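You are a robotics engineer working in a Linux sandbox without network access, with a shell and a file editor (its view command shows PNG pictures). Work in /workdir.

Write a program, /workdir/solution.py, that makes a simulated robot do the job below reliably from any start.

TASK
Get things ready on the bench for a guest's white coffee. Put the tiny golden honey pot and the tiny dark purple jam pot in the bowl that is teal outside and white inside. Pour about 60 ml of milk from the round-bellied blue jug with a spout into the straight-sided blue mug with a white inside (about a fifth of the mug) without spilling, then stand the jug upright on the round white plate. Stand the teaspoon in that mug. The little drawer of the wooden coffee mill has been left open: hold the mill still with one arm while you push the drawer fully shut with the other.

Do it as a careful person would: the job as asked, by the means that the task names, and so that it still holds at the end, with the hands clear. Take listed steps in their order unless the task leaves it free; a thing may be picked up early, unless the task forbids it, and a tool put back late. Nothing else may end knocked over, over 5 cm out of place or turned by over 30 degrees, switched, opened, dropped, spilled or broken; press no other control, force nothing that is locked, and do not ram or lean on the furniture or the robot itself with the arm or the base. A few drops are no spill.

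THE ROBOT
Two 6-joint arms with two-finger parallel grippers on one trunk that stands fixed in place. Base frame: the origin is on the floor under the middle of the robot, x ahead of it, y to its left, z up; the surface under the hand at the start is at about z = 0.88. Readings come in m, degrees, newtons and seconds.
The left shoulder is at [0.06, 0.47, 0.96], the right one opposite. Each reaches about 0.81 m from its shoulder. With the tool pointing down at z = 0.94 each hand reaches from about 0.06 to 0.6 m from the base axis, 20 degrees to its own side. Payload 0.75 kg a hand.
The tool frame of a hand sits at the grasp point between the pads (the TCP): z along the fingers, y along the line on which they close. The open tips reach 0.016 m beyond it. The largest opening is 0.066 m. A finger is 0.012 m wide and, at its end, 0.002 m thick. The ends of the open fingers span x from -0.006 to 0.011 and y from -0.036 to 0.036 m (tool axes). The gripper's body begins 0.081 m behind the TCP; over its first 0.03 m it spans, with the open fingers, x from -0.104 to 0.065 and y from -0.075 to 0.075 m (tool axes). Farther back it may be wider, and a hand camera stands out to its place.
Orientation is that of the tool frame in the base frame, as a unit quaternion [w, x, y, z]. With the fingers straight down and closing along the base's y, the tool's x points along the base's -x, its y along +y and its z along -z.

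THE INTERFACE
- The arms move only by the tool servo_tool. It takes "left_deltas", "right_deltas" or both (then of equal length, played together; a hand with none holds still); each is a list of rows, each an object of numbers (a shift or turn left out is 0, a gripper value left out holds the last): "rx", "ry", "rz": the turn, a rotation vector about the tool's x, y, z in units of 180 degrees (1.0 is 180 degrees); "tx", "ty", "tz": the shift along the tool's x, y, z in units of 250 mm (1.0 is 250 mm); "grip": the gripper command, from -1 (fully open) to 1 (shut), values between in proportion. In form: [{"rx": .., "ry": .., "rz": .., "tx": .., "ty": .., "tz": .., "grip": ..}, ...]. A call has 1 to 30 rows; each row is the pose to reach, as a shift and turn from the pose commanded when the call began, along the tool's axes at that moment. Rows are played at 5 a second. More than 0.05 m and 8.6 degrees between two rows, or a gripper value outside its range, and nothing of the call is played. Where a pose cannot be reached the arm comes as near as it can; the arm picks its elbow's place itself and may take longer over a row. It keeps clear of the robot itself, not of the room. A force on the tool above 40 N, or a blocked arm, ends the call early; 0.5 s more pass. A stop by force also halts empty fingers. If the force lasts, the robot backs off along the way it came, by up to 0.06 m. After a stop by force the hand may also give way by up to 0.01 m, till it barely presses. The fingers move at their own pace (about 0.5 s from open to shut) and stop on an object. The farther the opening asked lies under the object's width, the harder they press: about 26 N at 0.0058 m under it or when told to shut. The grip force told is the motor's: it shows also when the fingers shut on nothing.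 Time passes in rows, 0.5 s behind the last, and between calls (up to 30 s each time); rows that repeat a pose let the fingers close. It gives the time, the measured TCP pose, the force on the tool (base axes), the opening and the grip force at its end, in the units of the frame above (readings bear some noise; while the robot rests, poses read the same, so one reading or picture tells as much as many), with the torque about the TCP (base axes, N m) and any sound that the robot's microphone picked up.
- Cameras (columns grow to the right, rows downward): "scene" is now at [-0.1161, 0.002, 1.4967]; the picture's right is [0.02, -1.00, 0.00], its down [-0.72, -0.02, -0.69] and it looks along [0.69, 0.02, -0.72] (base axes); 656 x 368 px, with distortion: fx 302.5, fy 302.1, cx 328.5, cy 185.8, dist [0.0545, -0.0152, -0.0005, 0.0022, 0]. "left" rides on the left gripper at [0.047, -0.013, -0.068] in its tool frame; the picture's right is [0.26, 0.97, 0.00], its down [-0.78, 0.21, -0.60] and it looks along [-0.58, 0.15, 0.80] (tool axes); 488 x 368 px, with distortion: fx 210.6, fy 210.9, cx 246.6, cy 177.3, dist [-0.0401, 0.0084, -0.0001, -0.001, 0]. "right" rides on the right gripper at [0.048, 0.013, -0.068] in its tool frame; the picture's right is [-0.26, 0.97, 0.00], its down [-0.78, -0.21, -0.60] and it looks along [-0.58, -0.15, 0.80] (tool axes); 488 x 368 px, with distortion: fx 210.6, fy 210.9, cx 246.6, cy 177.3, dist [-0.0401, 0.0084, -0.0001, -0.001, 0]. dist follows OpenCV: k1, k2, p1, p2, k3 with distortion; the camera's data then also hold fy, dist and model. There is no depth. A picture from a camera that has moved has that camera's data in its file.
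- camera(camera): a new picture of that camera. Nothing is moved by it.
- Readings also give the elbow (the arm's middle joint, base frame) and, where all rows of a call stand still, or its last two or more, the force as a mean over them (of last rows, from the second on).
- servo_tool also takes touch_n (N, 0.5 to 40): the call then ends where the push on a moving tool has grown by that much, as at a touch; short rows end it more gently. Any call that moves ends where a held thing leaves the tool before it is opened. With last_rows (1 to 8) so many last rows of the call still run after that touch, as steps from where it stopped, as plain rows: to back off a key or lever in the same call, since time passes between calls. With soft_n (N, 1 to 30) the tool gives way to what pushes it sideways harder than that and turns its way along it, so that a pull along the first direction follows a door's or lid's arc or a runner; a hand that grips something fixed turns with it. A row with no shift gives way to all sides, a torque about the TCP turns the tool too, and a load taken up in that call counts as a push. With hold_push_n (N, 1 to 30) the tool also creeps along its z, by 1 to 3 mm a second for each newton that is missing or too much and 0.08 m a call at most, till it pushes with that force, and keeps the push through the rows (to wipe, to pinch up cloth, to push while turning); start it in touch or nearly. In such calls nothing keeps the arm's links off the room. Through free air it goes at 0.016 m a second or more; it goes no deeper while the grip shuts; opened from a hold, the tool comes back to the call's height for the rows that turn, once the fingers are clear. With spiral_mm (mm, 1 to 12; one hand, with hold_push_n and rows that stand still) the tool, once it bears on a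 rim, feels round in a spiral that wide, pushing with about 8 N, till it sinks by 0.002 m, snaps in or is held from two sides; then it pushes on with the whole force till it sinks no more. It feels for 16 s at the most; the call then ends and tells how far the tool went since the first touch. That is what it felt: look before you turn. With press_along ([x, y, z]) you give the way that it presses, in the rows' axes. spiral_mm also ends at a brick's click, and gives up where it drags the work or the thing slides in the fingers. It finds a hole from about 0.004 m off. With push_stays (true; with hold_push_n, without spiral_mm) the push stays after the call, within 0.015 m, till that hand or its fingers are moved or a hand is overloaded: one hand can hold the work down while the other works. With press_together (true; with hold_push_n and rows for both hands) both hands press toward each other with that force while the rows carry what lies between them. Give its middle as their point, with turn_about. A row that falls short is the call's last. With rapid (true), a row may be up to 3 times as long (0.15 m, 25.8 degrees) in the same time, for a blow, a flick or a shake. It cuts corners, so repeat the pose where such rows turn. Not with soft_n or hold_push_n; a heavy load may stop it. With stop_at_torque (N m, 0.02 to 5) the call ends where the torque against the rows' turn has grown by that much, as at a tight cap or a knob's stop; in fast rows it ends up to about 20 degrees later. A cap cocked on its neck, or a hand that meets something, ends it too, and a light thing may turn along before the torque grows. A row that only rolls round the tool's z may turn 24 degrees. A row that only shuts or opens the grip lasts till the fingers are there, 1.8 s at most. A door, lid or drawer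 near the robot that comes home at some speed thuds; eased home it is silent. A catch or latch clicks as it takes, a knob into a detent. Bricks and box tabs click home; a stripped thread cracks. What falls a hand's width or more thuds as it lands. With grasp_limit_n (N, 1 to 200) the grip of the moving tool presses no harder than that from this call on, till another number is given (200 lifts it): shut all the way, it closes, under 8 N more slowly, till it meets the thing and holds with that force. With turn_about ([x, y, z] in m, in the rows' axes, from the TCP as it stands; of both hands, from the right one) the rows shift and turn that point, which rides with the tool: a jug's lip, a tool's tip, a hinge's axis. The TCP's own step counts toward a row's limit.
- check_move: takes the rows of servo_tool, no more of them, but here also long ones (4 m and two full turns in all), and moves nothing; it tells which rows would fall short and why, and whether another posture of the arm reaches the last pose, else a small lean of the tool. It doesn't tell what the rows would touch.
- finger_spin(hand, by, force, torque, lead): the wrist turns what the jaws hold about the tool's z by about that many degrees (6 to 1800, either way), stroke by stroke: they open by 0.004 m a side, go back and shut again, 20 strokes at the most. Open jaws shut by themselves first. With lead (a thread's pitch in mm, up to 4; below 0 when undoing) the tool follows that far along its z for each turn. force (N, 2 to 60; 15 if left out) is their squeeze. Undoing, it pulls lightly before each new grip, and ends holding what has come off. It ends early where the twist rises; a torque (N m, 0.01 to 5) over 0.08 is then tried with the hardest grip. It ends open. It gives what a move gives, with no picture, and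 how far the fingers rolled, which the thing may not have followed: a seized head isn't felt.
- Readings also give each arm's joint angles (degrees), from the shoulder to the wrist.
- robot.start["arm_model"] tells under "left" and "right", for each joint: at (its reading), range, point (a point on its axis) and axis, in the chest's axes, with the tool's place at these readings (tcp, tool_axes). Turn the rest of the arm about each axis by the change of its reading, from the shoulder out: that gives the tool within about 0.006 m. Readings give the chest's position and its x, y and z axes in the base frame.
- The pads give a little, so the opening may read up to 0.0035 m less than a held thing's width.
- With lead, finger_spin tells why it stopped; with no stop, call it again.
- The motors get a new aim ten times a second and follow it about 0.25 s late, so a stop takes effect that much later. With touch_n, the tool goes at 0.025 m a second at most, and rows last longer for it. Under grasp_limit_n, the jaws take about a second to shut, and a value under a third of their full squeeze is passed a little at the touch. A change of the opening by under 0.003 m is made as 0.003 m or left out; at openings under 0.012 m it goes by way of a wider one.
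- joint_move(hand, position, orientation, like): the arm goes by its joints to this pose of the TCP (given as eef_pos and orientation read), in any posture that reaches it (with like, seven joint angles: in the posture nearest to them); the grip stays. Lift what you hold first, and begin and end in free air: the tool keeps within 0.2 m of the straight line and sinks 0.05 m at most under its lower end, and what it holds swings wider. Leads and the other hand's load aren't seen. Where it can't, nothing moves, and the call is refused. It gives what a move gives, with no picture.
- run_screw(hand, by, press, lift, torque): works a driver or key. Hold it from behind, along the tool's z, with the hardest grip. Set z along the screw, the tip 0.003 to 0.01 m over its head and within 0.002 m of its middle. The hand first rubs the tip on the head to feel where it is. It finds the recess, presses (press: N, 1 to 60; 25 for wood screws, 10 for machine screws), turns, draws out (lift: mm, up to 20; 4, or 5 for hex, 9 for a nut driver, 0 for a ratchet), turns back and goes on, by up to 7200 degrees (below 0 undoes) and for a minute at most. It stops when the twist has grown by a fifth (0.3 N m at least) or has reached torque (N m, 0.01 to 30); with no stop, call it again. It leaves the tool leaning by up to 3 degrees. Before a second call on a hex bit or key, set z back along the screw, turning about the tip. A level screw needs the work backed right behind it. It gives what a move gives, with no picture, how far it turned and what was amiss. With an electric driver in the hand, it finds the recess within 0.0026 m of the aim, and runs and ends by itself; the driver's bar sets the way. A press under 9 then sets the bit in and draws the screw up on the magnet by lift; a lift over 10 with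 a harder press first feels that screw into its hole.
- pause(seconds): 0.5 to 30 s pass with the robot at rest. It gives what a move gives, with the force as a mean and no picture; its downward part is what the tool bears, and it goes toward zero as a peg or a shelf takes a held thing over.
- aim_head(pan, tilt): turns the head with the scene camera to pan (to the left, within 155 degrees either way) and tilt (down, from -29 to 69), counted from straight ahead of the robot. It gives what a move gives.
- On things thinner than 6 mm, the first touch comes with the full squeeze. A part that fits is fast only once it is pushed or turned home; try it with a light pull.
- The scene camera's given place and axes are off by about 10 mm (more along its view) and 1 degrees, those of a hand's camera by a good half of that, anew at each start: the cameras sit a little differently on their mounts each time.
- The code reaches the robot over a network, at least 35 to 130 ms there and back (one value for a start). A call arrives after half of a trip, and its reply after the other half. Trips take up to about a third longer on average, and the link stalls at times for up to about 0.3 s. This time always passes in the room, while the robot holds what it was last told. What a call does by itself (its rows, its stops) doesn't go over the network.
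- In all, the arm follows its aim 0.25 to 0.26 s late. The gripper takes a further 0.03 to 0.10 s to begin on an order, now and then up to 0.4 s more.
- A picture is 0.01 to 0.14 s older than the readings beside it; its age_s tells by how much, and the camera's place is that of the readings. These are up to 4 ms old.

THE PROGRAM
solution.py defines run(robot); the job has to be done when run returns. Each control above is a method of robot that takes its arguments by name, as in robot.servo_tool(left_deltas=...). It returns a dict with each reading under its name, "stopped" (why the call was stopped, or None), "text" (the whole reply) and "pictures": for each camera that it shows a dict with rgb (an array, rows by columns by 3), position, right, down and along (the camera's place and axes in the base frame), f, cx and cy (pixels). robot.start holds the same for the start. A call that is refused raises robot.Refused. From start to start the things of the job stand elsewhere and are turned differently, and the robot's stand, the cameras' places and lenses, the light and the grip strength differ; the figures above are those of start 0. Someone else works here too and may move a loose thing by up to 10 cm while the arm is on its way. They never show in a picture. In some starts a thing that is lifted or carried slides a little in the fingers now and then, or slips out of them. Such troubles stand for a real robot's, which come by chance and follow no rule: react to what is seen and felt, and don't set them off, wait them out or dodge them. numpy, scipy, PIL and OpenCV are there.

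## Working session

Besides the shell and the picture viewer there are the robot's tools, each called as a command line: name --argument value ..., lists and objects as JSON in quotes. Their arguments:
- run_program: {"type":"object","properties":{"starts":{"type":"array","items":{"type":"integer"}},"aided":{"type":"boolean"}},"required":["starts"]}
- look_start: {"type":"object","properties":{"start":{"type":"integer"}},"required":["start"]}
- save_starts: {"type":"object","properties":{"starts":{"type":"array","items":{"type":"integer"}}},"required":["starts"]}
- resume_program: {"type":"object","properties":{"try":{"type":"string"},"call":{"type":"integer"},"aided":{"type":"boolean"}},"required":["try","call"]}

Start 0 reads:
time: 0.0
left_eef_pos: [0.302, 0.1851, 1.1752]
left_orientation: [-0.003, 0.001, 1.0, 0.003]
left_ft_force: [-0.6, 0.2, 0.2]
left_wrist_torque: [-0.03, 0.01, 0.02]
left_width: 0.0659
left_gripper_force: 0.0
left_joint angles: [49.6, 8.7, 0.0, 56.2, 0.0, 115.7, 49.5]
left_elbow: [0.128, 0.3912, 1.2479]
right_eef_pos: [0.2713, -0.1037, 1.1744]
right_orientation: [-0.003, -0.001, 1.0, -0.005]
right_ft_force: [-0.2, -0.8, -1.0]
right_wrist_torque: [0.01, 0.02, 0.03]
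right_width: 0.0659
right_gripper_force: 0.1
right_joint angles: [60.1, 23.1, 0.0, 34.3, -0.1, 123.3, 59.9]
right_elbow: [0.1459, -0.3199, 1.2121]
chest position: [-0.0001, 0.0, 0.9601]
chest axes: [[1.0, 0.0, 0.0], [0.0, 1.0, 0.0], [0.0, 0.0, 1.0]]
head pan, tilt: [1.3, 46.0]
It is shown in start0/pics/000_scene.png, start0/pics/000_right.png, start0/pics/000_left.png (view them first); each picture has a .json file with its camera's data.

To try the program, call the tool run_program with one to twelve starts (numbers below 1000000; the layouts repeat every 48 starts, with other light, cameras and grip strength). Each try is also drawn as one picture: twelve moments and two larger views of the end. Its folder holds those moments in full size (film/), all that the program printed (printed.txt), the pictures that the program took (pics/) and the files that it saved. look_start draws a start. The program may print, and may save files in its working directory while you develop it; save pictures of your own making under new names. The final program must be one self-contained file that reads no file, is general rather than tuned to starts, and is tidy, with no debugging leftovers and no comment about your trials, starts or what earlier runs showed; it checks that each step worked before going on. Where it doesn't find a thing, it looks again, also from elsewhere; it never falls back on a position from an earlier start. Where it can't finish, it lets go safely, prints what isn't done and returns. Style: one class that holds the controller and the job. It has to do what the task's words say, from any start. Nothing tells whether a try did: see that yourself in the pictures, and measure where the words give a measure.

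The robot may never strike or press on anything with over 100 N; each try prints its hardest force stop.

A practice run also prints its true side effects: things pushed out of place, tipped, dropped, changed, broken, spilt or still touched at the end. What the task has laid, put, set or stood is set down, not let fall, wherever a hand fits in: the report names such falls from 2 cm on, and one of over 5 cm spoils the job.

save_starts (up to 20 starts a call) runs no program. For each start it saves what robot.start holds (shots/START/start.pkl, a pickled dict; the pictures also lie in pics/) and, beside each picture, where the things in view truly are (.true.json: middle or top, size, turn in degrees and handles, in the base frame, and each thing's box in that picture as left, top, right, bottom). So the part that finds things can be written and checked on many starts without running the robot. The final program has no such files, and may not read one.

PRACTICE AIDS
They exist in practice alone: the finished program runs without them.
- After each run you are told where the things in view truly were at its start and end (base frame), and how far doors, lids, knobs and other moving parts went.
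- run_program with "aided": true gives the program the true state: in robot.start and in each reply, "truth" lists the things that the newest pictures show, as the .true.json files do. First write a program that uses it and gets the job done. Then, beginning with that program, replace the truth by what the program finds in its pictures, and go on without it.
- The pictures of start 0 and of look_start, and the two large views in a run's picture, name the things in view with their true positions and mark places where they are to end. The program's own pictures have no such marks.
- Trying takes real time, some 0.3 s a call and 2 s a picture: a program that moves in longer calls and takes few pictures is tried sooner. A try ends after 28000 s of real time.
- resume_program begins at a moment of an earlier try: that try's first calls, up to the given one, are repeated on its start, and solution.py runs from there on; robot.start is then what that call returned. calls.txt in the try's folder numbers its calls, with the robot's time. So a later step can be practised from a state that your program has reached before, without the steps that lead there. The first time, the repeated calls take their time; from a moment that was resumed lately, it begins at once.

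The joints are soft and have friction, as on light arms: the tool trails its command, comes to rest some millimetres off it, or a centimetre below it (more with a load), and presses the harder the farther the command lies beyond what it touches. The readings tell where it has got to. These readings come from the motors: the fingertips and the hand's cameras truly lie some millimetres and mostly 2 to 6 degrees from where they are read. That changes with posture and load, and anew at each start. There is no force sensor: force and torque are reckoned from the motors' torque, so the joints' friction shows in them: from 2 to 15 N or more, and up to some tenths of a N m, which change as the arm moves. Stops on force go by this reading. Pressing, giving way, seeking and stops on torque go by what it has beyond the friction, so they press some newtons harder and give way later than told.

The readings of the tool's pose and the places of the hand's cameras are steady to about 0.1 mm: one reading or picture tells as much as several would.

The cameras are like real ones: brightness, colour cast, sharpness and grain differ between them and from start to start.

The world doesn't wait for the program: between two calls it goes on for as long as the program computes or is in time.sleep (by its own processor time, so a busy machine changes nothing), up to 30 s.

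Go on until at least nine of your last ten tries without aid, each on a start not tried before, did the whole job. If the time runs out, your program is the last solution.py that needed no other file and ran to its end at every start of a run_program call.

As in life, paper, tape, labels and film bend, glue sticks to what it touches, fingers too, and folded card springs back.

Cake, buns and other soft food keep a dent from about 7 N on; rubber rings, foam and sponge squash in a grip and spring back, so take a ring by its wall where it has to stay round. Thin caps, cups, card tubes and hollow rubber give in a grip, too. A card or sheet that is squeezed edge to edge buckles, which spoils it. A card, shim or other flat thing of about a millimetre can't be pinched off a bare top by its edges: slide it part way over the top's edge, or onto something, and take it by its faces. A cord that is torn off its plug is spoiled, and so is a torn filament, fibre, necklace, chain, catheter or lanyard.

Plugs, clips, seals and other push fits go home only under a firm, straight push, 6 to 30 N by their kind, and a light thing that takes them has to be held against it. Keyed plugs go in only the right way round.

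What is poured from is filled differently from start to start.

```bash
cd /workdir; ls -laR . | head -50; cat start0/pics/*.json; nproc; free -g; python3 -c "import cv2, scipy, numpy, sys; print(cv2.__version__, scipy.__version__, numpy.__version__, sys.version)"; pip list 2>/dev/null
```

```text
.:
total 16
drwxr-xr-x  4 agent agent 4096 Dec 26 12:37 .
drwxr-xr-x 22 root  root  4096 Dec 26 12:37 ..
drwxr-xr-x  2 agent agent 4096 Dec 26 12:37 pics
drwxr-xr-x  3 agent agent 4096 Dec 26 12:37 start0

./pics:
total 8
drwxr-xr-x 2 agent agent 4096 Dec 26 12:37 .
drwxr-xr-x 4 agent agent 4096 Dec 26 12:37 ..

./start0:
total 12
drwxr-xr-x 3 agent agent 4096 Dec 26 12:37 .
drwxr-xr-x 4 agent agent 4096 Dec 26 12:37 ..
drwxr-xr-x 2 agent agent 4096 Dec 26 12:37 pics

./start0/pics:
total 808
drwxr-xr-x 2 agent agent   4096 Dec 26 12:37 .
drwxr-xr-x 3 agent agent   4096 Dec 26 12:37 ..
-rw-r--r-- 1 agent agent    276 Jan  1  1970 000_left.json
-rw-r--r-- 1 agent agent 226837 Jan  1  1970 000_left.png
-rw-r--r-- 1 agent agent    279 Jan  1  1970 000_right.json
-rw-r--r-- 1 agent agent 251574 Jan  1  1970 000_right.png
-rw-r--r-- 1 agent agent    277 Jan  1  1970 000_scene.json
-rw-r--r-- 1 agent agent 322613 Jan  1  1970 000_scene.png
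{"position": [0.2556, 0.1728, 1.2441], "right": [-0.2554, 0.9668, 0.0103], "down": [0.7808, 0.1999, 0.592], "along": [0.5703, 0.1592, -0.8059], "f": 210.6, "cx": 246.6, "cy": 177.3, "fy": 210.9, "dist": [-0.0401, 0.0084, -0.0001, -0.001, 0], "model": "radial", "age_s": 0.113}{"position": [0.2246, -0.0903, 1.2412], "right": [0.2541, 0.9671, -0.0115], "down": [0.7798, -0.1977, 0.594], "along": [0.5722, -0.1599, -0.8043], "f": 210.6, "cx": 246.6, "cy": 177.3, "fy": 210.9, "dist": [-0.0401, 0.0084, -0.0001, -0.001, 0], "model": "radial", "age_s": 0.115}{"position": [-0.1161, 0.002, 1.4967], "right": [0.0229, -0.9997, 0.0], "down": [-0.7195, -0.0165, -0.6943], "along": [0.6941, 0.0159, -0.7197], "f": 302.5, "cx": 328.5, "cy": 185.8, "fy": 302.1, "dist": [0.0545, -0.0152, -0.0005, 0.0022, 0], "model": "radial", "age_s": 0.109}2
               total        used        free      shared  buff/cache   available
Mem:               3           0           3           0           0           3
Swap:              0           0           0
4.12.0 1.16.1 2.3.5 3.13.15 (main, Aug  5 2026, 12:25:43) [GCC 15.3.0]
```

View /workdir/start0/pics/000_scene.png

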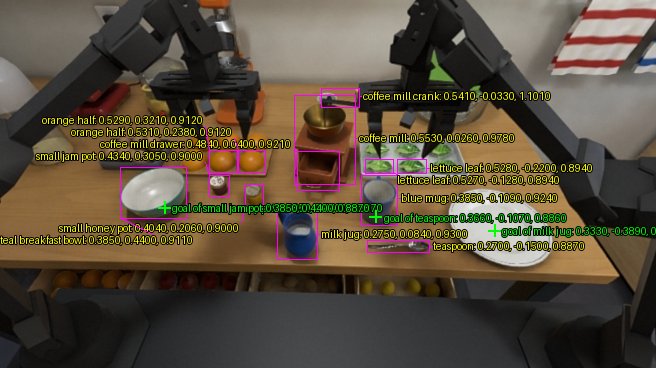

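View /workdir/start0/pics/000_left.png

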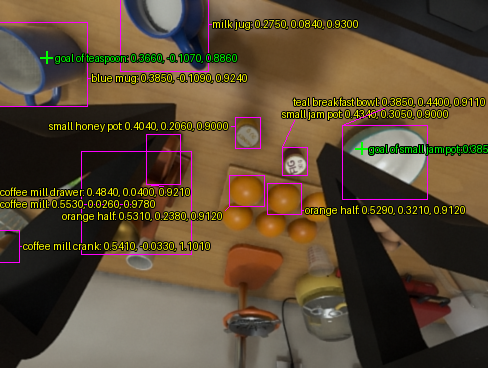

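View /workdir/start0/pics/000_right.png

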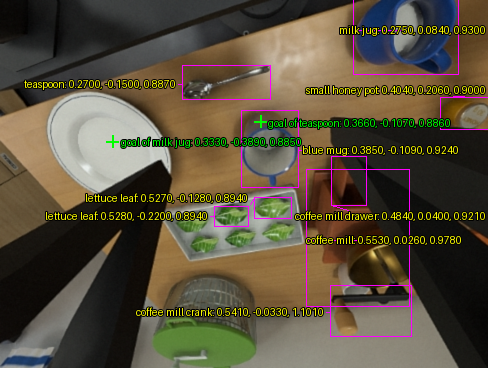

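save_starts --starts '[0,1,2,3,4,5,6,7,8,9,10,11,12,13,14,15,16,17,18,19]'

```text
shots/0: start.pkl, pics/000_scene.true.json, pics/000_right.true.json, pics/000_left.true.json
shots/1: start.pkl, pics/000_scene.true.json, pics/000_right.true.json, pics/000_left.true.json
shots/2: start.pkl, pics/000_scene.true.json, pics/000_right.true.json, pics/000_left.true.json
shots/3: start.pkl, pics/000_scene.true.json, pics/000_right.true.json, pics/000_left.true.json
shots/4: start.pkl, pics/000_scene.true.json, pics/000_right.true.json, pics/000_left.true.json
shots/5: start.pkl, pics/000_scene.true.json, pics/000_right.true.json, pics/000_left.true.json
shots/6: start.pkl, pics/000_scene.true.json, pics/000_right.true.json, pics/000_left.true.json
shots/7: start.pkl, pics/000_scene.true.json, pics/000_right.true.json, pics/000_left.true.json
shots/8: start.pkl, pics/000_scene.true.json, pics/000_right.true.json, pics/000_left.true.json
shots/9: start.pkl, pics/000_scene.true.json, pics/000_right.true.json, pics/000_left.true.json
shots/10: start.pkl, pics/000_scene.true.json, pics/000_right.true.json, pics/000_left.true.json
shots/11: start.pkl, pics/000_scene.true.json, pics/000_right.true.json, pics/000_left.true.json
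shots/12: start.pkl, pics/000_scene.true.json, pics/000_right.true.json, pics/000_left.true.json
shots/13: start.pkl, pics/000_scene.true.json, pics/000_right.true.json, pics/000_left.true.json
shots/14: start.pkl, pics/000_scene.true.json, pics/000_right.true.json, pics/000_left.true.json
shots/15: start.pkl, pics/000_scene.true.json, pics/000_right.true.json, pics/000_left.true.json
shots/16: start.pkl, pics/000_scene.true.json, pics/000_right.true.json, pics/000_left.true.json
shots/17: start.pkl, pics/000_scene.true.json, pics/000_right.true.json, pics/000_left.true.json
shots/18: start.pkl, pics/000_scene.true.json, pics/000_right.true.json, pics/000_left.true.json
shots/19: start.pkl, pics/000_scene.true.json, pics/000_right.true.json, pics/000_left.true.json
```

```bash
cd /workdir; ls -R shots/0; cat shots/0/pics/000_scene.true.json; echo; python3 -c "
import pickle, numpy as np
s=pickle.load(open('shots/0/start.pkl','rb'))
for k,v in s.items():
    if k=='pictures':
        for c,p in v.items(): print(c,{a:(b.shape if a=='rgb' else b) for a,b in p.items()})
    else: print(k,':',v)
"
```

```text
shots/0:
pics
start.pkl

shots/0/pics:
000_left.json
000_left.png
000_left.true.json
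000_right.json
000_right.png
000_right.true.json
000_scene.json
000_scene.png
000_scene.true.json
{"time_s": 0.0, "things": [{"name": "small honey pot", "centre": [0.404, 0.206, 0.9], "size": [0.041, 0.041, 0.041], "yaw": -120.0, "tilt": 0, "foot_top_z": [0.88, 0.921], "box": [245, 184, 263, 206]}, {"name": "bowl", "top": [0.385, 0.44, 0.887], "size": [0.061, 0.061], "yaw": 82.0}, {"name": "small jam pot", "centre": [0.434, 0.305, 0.9], "size": [0.041, 0.041, 0.041], "yaw": -142.0, "tilt": 0, "foot_top_z": [0.88, 0.921], "box": [209, 175, 229, 196]}, {"name": "milk jug", "centre": [0.275, 0.084, 0.93], "size": [0.115, 0.075, 0.1], "yaw": 44.0, "tilt": 0, "foot_top_z": [0.88, 0.98], "handles": [[0.314, 0.12, 0.944]], "box": [277, 208, 317, 259]}, {"name": "blue mug", "centre": [0.385, -0.109, 0.924], "size": [0.115, 0.076, 0.088], "yaw": -5.0, "tilt": 0, "foot_top_z": [0.88, 0.968], "handles": [[0.435, -0.113, 0.93]], "box": [361, 175, 397, 225]}, {"name": "plate", "top": [0.333, -0.389, 0.885], "size": [0.106, 0.106], "yaw": 92.0}, {"name": "coffee mill", "centre": [0.553, 0.026, 0.978], "size": [0.15, 0.15, 0.196], "yaw": -101.0, "tilt": 0, "foot_top_z": [0.88, 1.076], "box": [294, 95, 355, 184]}, {"name": "coffee mill drawer", "centre": [0.484, 0.04, 0.921], "handles": [[0.408, 0.055, 0.93]], "moves": "slides", "axis": [-0.98, 0.2, 0.0], "now": 0.06, "shut_open": [0.0, 0.075], "box": [297, 151, 339, 190]}, {"name": "teaspoon", "centre": [0.27, -0.15, 0.887], "size": [0.14, 0.029, 0.014], "yaw": -90.0, "tilt": 0, "foot_top_z": [0.88, 0.894], "handles": [[0.27, -0.131, 0.887]], "box": [367, 240, 429, 252]}, {"name": "mug", "top": [0.366, -0.107, 0.886], "size": [0.05, 0.05], "yaw": -5.0}, {"name": "coffee mill crank", "centre": [0.541, -0.033, 1.101], "handles": [[0.536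, -0.057, 1.116]], "moves": "turns", "axis": [0.0, 0.0, -1.0], "pivot": [0.553, 0.026, 1.076], "now": 0.0, "shut_open": [0.0, 360.0], "box": [321, 88, 359, 107]}, {"name": "orange half", "centre": [0.531, 0.238, 0.912], "size": [0.074, 0.074, 0.036], "yaw": 8.0, "tilt": 0, "foot_top_z": [0.894, 0.93], "box": [238, 150, 265, 172]}, {"name": "orange half", "centre": [0.529, 0.321, 0.912], "size": [0.074, 0.074, 0.036], "yaw": -67.0, "tilt": 0, "foot_top_z": [0.894, 0.93], "box": [209, 150, 237, 172]}, {"name": "lettuce leaf", "centre": [0.527, -0.128, 0.894], "size": [0.08, 0.056, 0.019], "yaw": -92.0, "tilt": 0, "foot_top_z": [0.884, 0.903], "box": [365, 159, 393, 173]}, {"name": "teal breakfast bowl", "centre": [0.385, 0.44, 0.911], "size": [0.144, 0.14, 0.063], "yaw": 82.0, "tilt": 0, "foot_top_z": [0.88, 0.943], "box": [120, 167, 186, 218]}, {"name": "lettuce leaf", "centre": [0.528, -0.22, 0.894], "size": [0.08, 0.056, 0.019], "yaw": -89.0, "tilt": 0, "foot_top_z": [0.884, 0.903], "box": [397, 159, 426, 173]}]}
stopped : None
text : time: 0.0
left_eef_pos: [0.302, 0.1851, 1.1752]
left_orientation: [-0.003, 0.001, 1.0, 0.003]
left_ft_force: [-0.6, 0.2, 0.2]
left_wrist_torque: [-0.03, 0.01, 0.02]
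left_width: 0.0659
left_gripper_force: 0.0
left_joint angles: [49.6, 8.7, 0.0, 56.2, 0.0, 115.7, 49.5]
left_elbow: [0.128, 0.3912, 1.2479]
right_eef_pos: [0.2713, -0.1037, 1.1744]
right_orientation: [-0.003, -0.001, 1.0, -0.005]
right_ft_force: [-0.2, -0.8, -1.0]
right_wrist_torque: [0.01, 0.02, 0.03]
right_width: 0.0659
right_gripper_force: 0.1
right_joint angles: [60.1, 23.1, 0.0, 34.3, -0.1, 123.3, 59.9]
right_elbow: [0.1459, -0.3199, 1.2121]
chest position: [-0.0001, 0.0, 0.9601]
chest axes: [[1.0, 0.0, 0.0], [0.0, 1.0, 0.0], [0.0, 0.0, 1.0]]
head pan, tilt: [1.3, 46.0]
time : 0.0
left_eef_pos : [0.302, 0.1851, 1.1752]
left_orientation : [-0.003, 0.001, 1.0, 0.003]
left_ft_force : [-0.6, 0.2, 0.2]
left_wrist_torque : [-0.03, 0.01, 0.02]
left_width : 0.0659
left_gripper_force : 0.0
left_joint angles : [49.6, 8.7, 0.0, 56.2, 0.0, 115.7, 49.5]
left_elbow : [0.128, 0.3912, 1.2479]
right_eef_pos : [0.2713, -0.1037, 1.1744]
right_orientation : [-0.003, -0.001, 1.0, -0.005]
right_ft_force : [-0.2, -0.8, -1.0]
right_wrist_torque : [0.01, 0.02, 0.03]
right_width : 0.0659
right_gripper_force : 0.1
right_joint angles : [60.1, 23.1, 0.0, 34.3, -0.1, 123.3, 59.9]
right_elbow : [0.1459, -0.3199, 1.2121]
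chest position : [-0.0001, 0.0, 0.9601]
chest axes : [[1.0, 0.0, 0.0], [0.0, 1.0, 0.0], [0.0, 0.0, 1.0]]
head pan, tilt : [1.3, 46.0]
scene {'position': array([-0.1161,  0.002 ,  1.4967]), 'right': array([ 0.0229, -0.9997,  0.    ]), 'down': array([-0.7195, -0.0165, -0.6943]), 'along': array([ 0.6941,  0.0159, -0.7197]), 'f': 302.5, 'cx': 328.5, 'cy': 185.8, 'fy': 302.1, 'dist': array([ 0.0545, -0.0152, -0.0005,  0.0022,  0.    ]), 'model': 'radial', 'age_s': 0.109, 'rgb': (368, 656, 3)}
right {'position': array([ 0.2246, -0.0903,  1.2412]), 'right': array([ 0.2541,  0.9671, -0.0115]), 'down': array([ 0.7798, -0.1977,  0.594 ]), 'along': array([ 0.5722, -0.1599, -0.8043]), 'f': 210.6, 'cx': 246.6, 'cy': 177.3, 'fy': 210.9, 'dist': array([-0.0401,  0.0084, -0.0001, -0.001 ,  0.    ]), 'model': 'radial', 'age_s': 0.115, 'rgb': (368, 488, 3)}
left {'position': array([0.2556, 0.1728, 1.2441]), 'right': array([-0.2554,  0.9668,  0.0103]), 'down': array([0.7808, 0.1999, 0.592 ]), 'along': array([ 0.5703,  0.1592, -0.8059]), 'f': 210.6, 'cx': 246.6, 'cy': 177.3, 'fy': 210.9, 'dist': array([-0.0401,  0.0084, -0.0001, -0.001 ,  0.    ]), 'model': 'radial', 'age_s': 0.113, 'rgb': (368, 488, 3)}
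arm_model : {'left': {'at': [49.61, 8.72, 0.0, 56.16, 0.04, 115.72, 49.52], 'range': [[-175.0, 175.0], [-104.0, 70.0], [0.0, 0.0], [2.0, 178.0], [-175.0, 175.0], [-105.0, 126.0], [-175.0, 175.0]], 'point': [[0.06, 0.47, -0.048], [0.06, 0.47, 0.0], [0.06, 0.47, 0.0], [0.1276, 0.3905, 0.2875], [0.245, 0.2526, 0.3724], [0.3036, 0.1836, 0.4148], [0.3029, 0.1844, 0.3101]], 'axis': [[0.0, 0.0, -1.0], [0.7616, 0.648, 0.0], [0.0, 0.0, 0.0], [0.7616, 0.648, 0.0], [-0.5867, 0.6896, -0.4244], [0.7619, 0.6478, -0.0007], [0.0074, -0.0076, 0.9999]], 'slides': [False, False, False, False, False, False, False], 'tcp': [0.3022, 0.1851, 0.2151], 'tool_axes': [[-1.0, 0.0011, 0.0066], [0.0012, 1.0, 0.0076], [-0.0066, 0.0076, -0.9999]]}, 'right': {'at': [60.07, 23.14, 0.0, 34.25, -0.05, 123.32, 59.92], 'range': [[-175.0, 175.0], [-104.0, 70.0], [0.0, 0.0], [2.0, 178.0], [-175.0, 175.0], [-105.0, 126.0], [-175.0, 175.0]], 'point': [[0.06, -0.47, -0.0481], [0.06, -0.47, 0.0], [0.06, -0.47, 0.0], [0.1461, -0.3204, 0.2525], [0.2302, -0.1744, 0.3603], [0.2722, -0.1014, 0.4142], [0.2716, -0.1025, 0.3094]], 'axis': [[0.0, 0.0, 1.0], [-0.8667, 0.4989, 0.0], [0.0, 0.0, 0.0], [-0.8667, 0.4989, 0.0], [0.4202, 0.73, 0.539], [-0.8664, 0.4993, -0.0008], [-0.0055, -0.0111, -0.9999]], 'slides': [False, False, False, False, False, False, False], 'tcp': [0.2712, -0.1036, 0.2144], 'tool_axes': [[-1.0, -0.0014, 0.0047], [-0.0015, 0.9999, -0.0111], [-0.0047, -0.0111, -0.9999]]}}
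```

save_starts --starts '[20,21,22,23,24,25,26,27,28,29,30,31,32,33,34,35,36,37,38,39]'

```text
shots/20: start.pkl, pics/000_scene.true.json, pics/000_right.true.json, pics/000_left.true.json
shots/21: start.pkl, pics/000_scene.true.json, pics/000_right.true.json, pics/000_left.true.json
shots/22: start.pkl, pics/000_scene.true.json, pics/000_right.true.json, pics/000_left.true.json
shots/23: start.pkl, pics/000_scene.true.json, pics/000_right.true.json, pics/000_left.true.json
shots/24: start.pkl, pics/000_scene.true.json, pics/000_right.true.json, pics/000_left.true.json
shots/25: start.pkl, pics/000_scene.true.json, pics/000_right.true.json, pics/000_left.true.json
shots/26: start.pkl, pics/000_scene.true.json, pics/000_right.true.json, pics/000_left.true.json
shots/27: start.pkl, pics/000_scene.true.json, pics/000_right.true.json, pics/000_left.true.json
shots/28: start.pkl, pics/000_scene.true.json, pics/000_right.true.json, pics/000_left.true.json
shots/29: start.pkl, pics/000_scene.true.json, pics/000_right.true.json, pics/000_left.true.json
shots/30: start.pkl, pics/000_scene.true.json, pics/000_right.true.json, pics/000_left.true.json
shots/31: start.pkl, pics/000_scene.true.json, pics/000_right.true.json, pics/000_left.true.json
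shots/32: start.pkl, pics/000_scene.true.json, pics/000_right.true.json, pics/000_left.true.json
shots/33: start.pkl, pics/000_scene.true.json, pics/000_right.true.json, pics/000_left.true.json
shots/34: start.pkl, pics/000_scene.true.json, pics/000_right.true.json, pics/000_left.true.json
shots/35: start.pkl, pics/000_scene.true.json, pics/000_right.true.json, pics/000_left.true.json
shots/36: start.pkl, pics/000_scene.true.json, pics/000_right.true.json, pics/000_left.true.json
shots/37: start.pkl, pics/000_scene.true.json, pics/000_right.true.json, pics/000_left.true.json
shots/38: start.pkl, pics/000_scene.true.json, pics/000_right.true.json, pics/000_left.true.json
shots/39: start.pkl, pics/000_scene.true.json, pics/000_right.true.json, pics/000_left.true.json
```

save_starts --starts '[40,41,42,43,44,45,46,47,48,49,50,51,52,53,54,55,56,57,58,59]'

```text
shots/40: start.pkl, pics/000_scene.true.json, pics/000_right.true.json, pics/000_left.true.json
shots/41: start.pkl, pics/000_scene.true.json, pics/000_right.true.json, pics/000_left.true.json
shots/42: start.pkl, pics/000_scene.true.json, pics/000_right.true.json, pics/000_left.true.json
shots/43: start.pkl, pics/000_scene.true.json, pics/000_right.true.json, pics/000_left.true.json
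shots/44: start.pkl, pics/000_scene.true.json, pics/000_right.true.json, pics/000_left.true.json
shots/45: start.pkl, pics/000_scene.true.json, pics/000_right.true.json, pics/000_left.true.json
shots/46: start.pkl, pics/000_scene.true.json, pics/000_right.true.json, pics/000_left.true.json
shots/47: start.pkl, pics/000_scene.true.json, pics/000_right.true.json, pics/000_left.true.json
shots/48: start.pkl, pics/000_scene.true.json, pics/000_right.true.json, pics/000_left.true.json
shots/49: start.pkl, pics/000_scene.true.json, pics/000_right.true.json, pics/000_left.true.json
shots/50: start.pkl, pics/000_scene.true.json, pics/000_right.true.json, pics/000_left.true.json
shots/51: start.pkl, pics/000_scene.true.json, pics/000_right.true.json, pics/000_left.true.json
shots/52: start.pkl, pics/000_scene.true.json, pics/000_right.true.json, pics/000_left.true.json
shots/53: start.pkl, pics/000_scene.true.json, pics/000_right.true.json, pics/000_left.true.json
shots/54: start.pkl, pics/000_scene.true.json, pics/000_right.true.json, pics/000_left.true.json
shots/55: start.pkl, pics/000_scene.true.json, pics/000_right.true.json, pics/000_left.true.json
shots/56: start.pkl, pics/000_scene.true.json, pics/000_right.true.json, pics/000_left.true.json
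shots/57: start.pkl, pics/000_scene.true.json, pics/000_right.true.json, pics/000_left.true.json
shots/58: start.pkl, pics/000_scene.true.json, pics/000_right.true.json, pics/000_left.true.json
shots/59: start.pkl, pics/000_scene.true.json, pics/000_right.true.json, pics/000_left.true.json
```

```bash
cd /workdir; mkdir -p dev; cat > dev/sheet.py <<'E'
import pickle, numpy as np, cv2, sys
def load(i): return pickle.load(open(f'/workdir/shots/{i}/start.pkl','rb'))
if __name__=='__main__':
    for k in range(4):
        ims=[]
        for i in range(12*k,12*k+12):
            im=load(i)['pictures']['scene']['rgb'][40:300,:,::-1].copy()
            cv2.putText(im,str(i),(5,20),0,0.7,(0,255,255),2)
            ims.append(im)
        cv2.imwrite(f'dev/sheet{k}.png',np.vstack([np.hstack(ims[r*3:r*3+3]) for r in range(4)]))
E
python3 dev/sheet.py
python3 - <<'E'
import json,pickle
for i in range(60):
    T={}
    for c in ['scene','left','right']:
        for t in json.load(open(f'/workdir/shots/{i}/pics/000_{c}.true.json'))['things']: T[t['name']]=t
    s=f'{i:2d} '
    for n in ['small honey pot','small jam pot','teal breakfast bowl','milk jug','blue mug','plate','teaspoon','coffee mill']:
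        t=T.get(n)
        if t is None: s+=' --- |';continue
        c=t.get('centre',t.get('top'))
        s+=f"{c[0]:.2f} {c[1]:5.2f} {t['yaw']:4.0f}|"
    d=T.get('coffee mill drawer'); s+=f" {d['now']} z{T['milk jug']['foot_top_z']}"
    print(s)
E
```

```text
 0 0.40  0.21 -120|0.43  0.30 -142|0.39  0.44   82|0.28  0.08   44|0.39 -0.11   -5|0.33 -0.39   92|0.27 -0.15  -90|0.55  0.03 -101| 0.06 z[0.88, 0.98]
 1 0.36  0.28  -17|0.41  0.15  147|0.40  0.41 -100|0.32  0.03 -170|0.43 -0.09  179|0.39 -0.31  -86|0.34 -0.11  -92|0.58  0.11  -64| 0.06 z[0.88, 0.98]
 2 0.43  0.12 -155|0.51  0.24  154|0.41  0.38  129|0.38  0.00  -76|0.46 -0.13  180|0.41 -0.43   94|0.38 -0.25  174|0.57  0.06  -62| 0.06 z[0.88, 0.98]
 3 0.38  0.30  166|0.32  0.14  -79| --- |0.33 -0.02    0|0.38 -0.14 -171|0.36 -0.31    0|0.27 -0.15  -90|0.51  0.06  -25| 0.06 z[0.88, 0.98]
 4 0.44  0.24   45|0.45  0.17   79|0.43  0.42   -5|0.37  0.00 -144|0.45 -0.16    2|0.41 -0.36    0|0.32 -0.20  -90|0.58  0.01  -63| 0.06 z[0.88, 0.98]
 5 0.44  0.27  179|0.51  0.22   54|0.46  0.43   96|0.43 -0.02    0|0.46 -0.13  180|0.46 -0.31    0|0.37 -0.15  -90|0.55  0.06  -90| 0.06 z[0.88, 0.98]
 6 0.39  0.17  -42|0.52  0.24 -101|0.38  0.41  175|0.38  0.01  131|0.46 -0.13  180|0.46 -0.31    0|0.37 -0.15  -90|0.55  0.06  -90| 0.06 z[0.88, 0.98]
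 7 0.58  0.21  -73|0.47  0.14   97| --- |0.42  0.04   23|0.51 -0.13  180|0.51 -0.31    0|0.42 -0.15  -90|0.60  0.06  -90| 0.06 z[0.88, 0.98]
 8 0.36  0.18  163|0.30  0.21   91| --- |0.32  0.01  133|0.36 -0.13   14|0.33 -0.43  -26|0.27 -0.15  -90|0.54  0.05 -124| 0.06 z[0.88, 0.98]
 9 0.30  0.03  -36|0.38  0.11 -101|0.41  0.30   42|0.33 -0.07    9|0.43 -0.17    5|0.41 -0.36    0|0.32 -0.20  -90|0.50  0.01  -90| 0.06 z[0.88, 0.98]
10 0.37  0.31  -39|0.49  0.26   77|0.46  0.47  -47|0.38  0.06  -65|0.46 -0.08  180|0.46 -0.26    0|0.37 -0.10  -90|0.55  0.12  -20| 0.06 z[0.88, 0.98]
11 0.30  0.18  -22|0.38  0.19   86|0.37  0.40  -68|0.29  0.08   90|0.39 -0.13 -165|0.36 -0.31    0|0.27 -0.15  -90|0.52  0.07  -74| 0.06 z[0.88, 0.98]
12 0.37  0.17  120|0.54  0.23 -101|0.42  0.43  -54|0.43  0.03    0|0.48 -0.08   13|0.43 -0.32  -15|0.37 -0.10  -90|0.55  0.11  -90| 0.06 z[0.88, 0.98]
13 0.29  0.12   99|0.40  0.13 -152|0.33  0.34   47|0.26 -0.05  -94|0.39 -0.24 -178|0.36 -0.41    0|0.27 -0.25  -90|0.52 -0.03 -159| 0.06 z[0.88, 0.98]
14 0.27  0.09 -155|0.34  0.03   10|0.36  0.39   -2|0.36 -0.07   30|0.37 -0.21 -172|0.35 -0.48  -93|0.30 -0.32  164|0.57 -0.05  -21| 0.0596 z[0.88, 0.98]
15 0.32  0.18   61|0.42  0.23  126|0.34  0.35    3|0.35 -0.07    3|0.41 -0.18  180|0.41 -0.36    0|0.32 -0.20  -90|0.53 -0.02  -93| 0.06 z[0.88, 0.98]
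16 0.33  0.24  -85|0.39  0.21  -60|0.31  0.43  -43|0.29  0.03  166|0.39 -0.15   -6|0.34 -0.36  -83|0.27 -0.15  -90|0.50  0.08  -96| 0.06 z[0.88, 0.98]
17 0.24  0.29   65|0.43  0.23   -6|0.30  0.42 -167|0.35  0.07 -147|0.38 -0.10  -97|0.34 -0.37    7|0.27 -0.15  -90|0.57  0.06  -37| 0.06 z[0.88, 0.98]
18 0.47  0.23    9|0.55  0.23  -43| --- |0.45  0.03  178|0.51 -0.08  180|0.49 -0.30    4|0.42 -0.10  -90|0.60  0.11  -90| 0.06 z[0.88, 0.98]
19 0.30  0.29  -49|0.34  0.10  -54| --- |0.33 -0.01 -175|0.36 -0.13  180|0.33 -0.39   80|0.27 -0.15  -90|0.52  0.05 -114| 0.06 z[0.88, 0.98]
20 0.36  0.14 -118|0.49  0.26  170|0.41  0.43  -65|0.38  0.03    0|0.41 -0.08  180|0.41 -0.26    0|0.32 -0.10  -90|0.50  0.11  -90| 0.06 z[0.88, 0.98]
21 0.30  0.23  -73|0.43  0.24 -127|0.33  0.46  -21|0.35  0.01   99|0.37 -0.14 -171|0.32 -0.38  106|0.27 -0.15  -90|0.52  0.07  -73| 0.06 z[0.88, 0.98]
22 0.37  0.28  -90|0.48  0.28 -170|0.39  0.42 -150|0.32  0.08  -20|0.43 -0.06   -9|0.41 -0.26    0|0.32 -0.06   98|0.56  0.11 -153| 0.06 z[0.88, 0.98]
23 0.34  0.20   14|0.48  0.29    7|0.39  0.47  -54|0.39  0.11    7|0.46 -0.07   88|0.37 -0.33    5|0.32 -0.10  -90|0.60  0.10  -21| 0.0596 z[0.88, 0.98]
24 0.30  0.15  -98|0.39  0.18  -16|0.34  0.39  134|0.33 -0.02    0|0.39 -0.14  172|0.33 -0.36 -177|0.27 -0.15  -90|0.45  0.06  -90| 0.06 z[0.88, 0.98]
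25 0.42  0.23 -152|0.36  0.12  -52|0.33  0.47  -74|0.28  0.05   99|0.37 -0.10 -161|0.36 -0.31    0|0.27 -0.15  -90|0.55  0.04 -156| 0.06 z[0.88, 0.98]
26 0.29  0.10 -103|0.39  0.24   -7|0.28  0.27 -180|0.33 -0.01    8|0.36 -0.13  180|0.36 -0.31    0|0.27 -0.15  -90|0.51  0.08 -164| 0.06 z[0.88, 0.98]
27 0.39  0.15  -42|0.54  0.23 -113|0.46  0.37  -78|0.43  0.03    0|0.46 -0.08  180|0.46 -0.26    0|0.37 -0.10  -90|0.55  0.11  -90| 0.06 z[0.88, 0.98]
28 0.29  0.19   92|0.35  0.18  -81|0.35  0.37  -35|0.28  0.00  102|0.36 -0.13  180|0.36 -0.31    0|0.27 -0.15  -90|0.49  0.03  -85| 0.06 z[0.88, 0.98]
29 0.51  0.26 -125|0.58  0.24   31|0.45  0.39  -11|0.48  0.03    0|0.53 -0.07    7|0.51 -0.26    0|0.42 -0.10  -90|0.60  0.11  -90| 0.06 z[0.88, 0.98]
30 0.31  0.19   -9|0.46  0.14  -69|0.41  0.30 -173|0.38  0.01  -47|0.42 -0.16 -164|0.41 -0.36    0|0.32 -0.20  -90|0.59 -0.02 -103| 0.06 z[0.88, 0.98]
31 0.33  0.15   54|0.44  0.20  157|0.34  0.38   93|0.27  0.04   80|0.40 -0.10  -23|0.34 -0.37 -169|0.27 -0.15  -90|0.53  0.06  -94| 0.06 z[0.88, 0.98]
32 0.35  0.20  117|0.42  0.18  -20|0.36  0.41  163|0.31  0.08  -99|0.41 -0.13  180|0.38 -0.43   95|0.31 -0.12   82|0.56  0.06  -92| 0.06 z[0.88, 0.98]
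33 0.34  0.12  -51|0.42  0.16  -61|0.37  0.29  -92|0.32 -0.06 -167|0.42 -0.19  -13|0.41 -0.36    0|0.32 -0.20  -90|0.50  0.01  -90| 0.06 z[0.88, 0.98]
34 0.36  0.30 -118|0.38  0.14  -87|0.39  0.44  -90|0.28  0.03 -148|0.37 -0.12   -1|0.36 -0.31    0|0.27 -0.15  -90|0.51  0.07  -99| 0.0595 z[0.88, 0.98]
35 0.29  0.20  -91|0.40  0.28 -171| --- |0.32  0.06  -96|0.44 -0.12   62|0.39 -0.38  -85|0.32 -0.10  -90|0.55  0.11 -117| 0.06 z[0.88, 0.98]
36 0.41  0.09  -71|0.50  0.17  101|0.49  0.31   88|0.43 -0.02    0|0.46 -0.13  180|0.42 -0.39  -94|0.37 -0.15  -90|0.55  0.06  -90| 0.06 z[0.88, 0.98]
37 0.46  0.14   35|0.47  0.23  -75|0.33  0.40   99|0.32  0.07  137|0.41 -0.10    2|0.41 -0.26    0|0.32 -0.10  -90|0.64  0.12 -110| 0.06 z[0.88, 0.98]
38 0.37  0.24  100|0.49  0.17  163| --- |0.37  0.07  -18|0.46 -0.13  180|0.42 -0.35  175|0.37 -0.15  -90|0.55  0.06  -90| 0.06 z[0.88, 0.98]
39 0.32  0.23  109|0.41  0.19   10|0.31  0.41  127|0.33 -0.02    0|0.38 -0.15  101|0.34 -0.35   92|0.27 -0.15  -90|0.45  0.06  -90| 0.06 z[0.88, 0.98]
40 0.29  0.10   59|0.37  0.24   50|0.34  0.41 -139|0.33 -0.02    0|0.37 -0.11 -177|0.34 -0.38   11|0.27 -0.15  -90|0.45  0.06  -90| 0.06 z[0.88, 0.98]
41 0.29  0.15  109|0.45  0.25  -34|0.36  0.41  -31|0.35  0.05   98|0.44 -0.09 -169|0.41 -0.26    0|0.32 -0.10  -90|0.54  0.10  -69| 0.06 z[0.88, 0.98]
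42 0.35  0.19   73|0.47  0.31   94|0.49  0.42  179|0.36  0.01 -106|0.46 -0.13  180|0.46 -0.31    0|0.37 -0.15  -90|0.59  0.07 -152| 0.06 z[0.88, 0.98]
43 0.31  0.17   82|0.49  0.23  -35|0.40  0.43 -160|0.38  0.03    0|0.44 -0.08  -16|0.40 -0.30   93|0.32 -0.10  -90|0.57  0.09 -104| 0.06 z[0.88, 0.98]
44 0.33  0.23 -150|0.46  0.22 -142|0.40  0.40  110|0.37  0.08  -96|0.46 -0.09   -5|0.41 -0.26    0|0.32 -0.10  -90|0.61  0.11 -116| 0.06 z[0.88, 0.98]
45 0.39  0.22 -157|0.32  0.19  153|0.34  0.38   50|0.28 -0.10  135|0.41 -0.24    6|0.36 -0.41    0|0.27 -0.25  -90|0.45 -0.04  -90| 0.06 z[0.88, 0.98]
46 0.41  0.13 -173|0.49  0.18 -163|0.40  0.34 -153|0.43 -0.02    0|0.46 -0.13  180|0.44 -0.39   10|0.37 -0.15  -90|0.55  0.06  -90| 0.06 z[0.88, 0.98]
47 0.34  0.37   88|0.43  0.18 -177|0.38  0.49  101|0.43  0.03    0|0.47 -0.07 -170|0.46 -0.26    0|0.37 -0.10  -90|0.60  0.11 -125| 0.06 z[0.88, 0.98]
48 0.40  0.21 -120|0.43  0.30 -142|0.39  0.44   82|0.28  0.08   44|0.39 -0.11   -5|0.33 -0.39   92|0.27 -0.15  -90|0.55  0.03 -101| 0.06 z[0.88, 0.98]
49 0.36  0.28  -17|0.41  0.15  147|0.40  0.41 -100|0.32  0.03 -170|0.43 -0.09  179|0.39 -0.31  -86|0.34 -0.11  -92|0.58  0.11  -64| 0.06 z[0.88, 0.98]
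50 0.43  0.12 -155|0.51  0.24  154|0.41  0.38  129|0.38  0.00  -76|0.46 -0.13  180|0.41 -0.43   94|0.38 -0.25  174|0.57  0.06  -62| 0.06 z[0.88, 0.98]
51 0.38  0.30  166|0.32  0.14  -79| --- |0.33 -0.02    0|0.38 -0.14 -171|0.36 -0.31    0|0.27 -0.15  -90|0.51  0.06  -25| 0.06 z[0.88, 0.98]
52 0.44  0.24   45|0.45  0.17   79|0.43  0.42   -5|0.37  0.00 -144|0.45 -0.16    2|0.41 -0.36    0|0.32 -0.20  -90|0.58  0.01  -63| 0.06 z[0.88, 0.98]
53 0.44  0.27  179|0.51  0.22   54|0.46  0.43   96|0.43 -0.02    0|0.46 -0.13  180|0.46 -0.31    0|0.37 -0.15  -90|0.55  0.06  -90| 0.06 z[0.88, 0.98]
54 0.39  0.17  -42|0.52  0.24 -101|0.38  0.41  175|0.38  0.01  131|0.46 -0.13  180|0.46 -0.31    0|0.37 -0.15  -90|0.55  0.06  -90| 0.06 z[0.88, 0.98]
55 0.58  0.21  -73|0.47  0.14   97| --- |0.42  0.04   23|0.51 -0.13  180|0.51 -0.31    0|0.42 -0.15  -90|0.60  0.06  -90| 0.06 z[0.88, 0.98]
56 0.36  0.18  163|0.30  0.21   91| --- |0.32  0.01  133|0.36 -0.13   14|0.33 -0.43  -26|0.27 -0.15  -90|0.54  0.05 -124| 0.06 z[0.88, 0.98]
57 0.30  0.03  -36|0.38  0.11 -101|0.41  0.30   42|0.33 -0.07    9|0.43 -0.17    5|0.41 -0.36    0|0.32 -0.20  -90|0.50  0.01  -90| 0.06 z[0.88, 0.98]
58 0.37  0.31  -39|0.49  0.26   77| --- |0.38  0.06  -65|0.46 -0.08  180|0.46 -0.26    0|0.37 -0.10  -90|0.55  0.12  -20| 0.06 z[0.88, 0.98]
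59 0.30  0.18  -22|0.38  0.19   86|0.37  0.40  -68|0.29  0.08   90|0.39 -0.13 -165|0.36 -0.31    0|0.27 -0.15  -90|0.52  0.07  -74| 0.06 z[0.88, 0.98]
```

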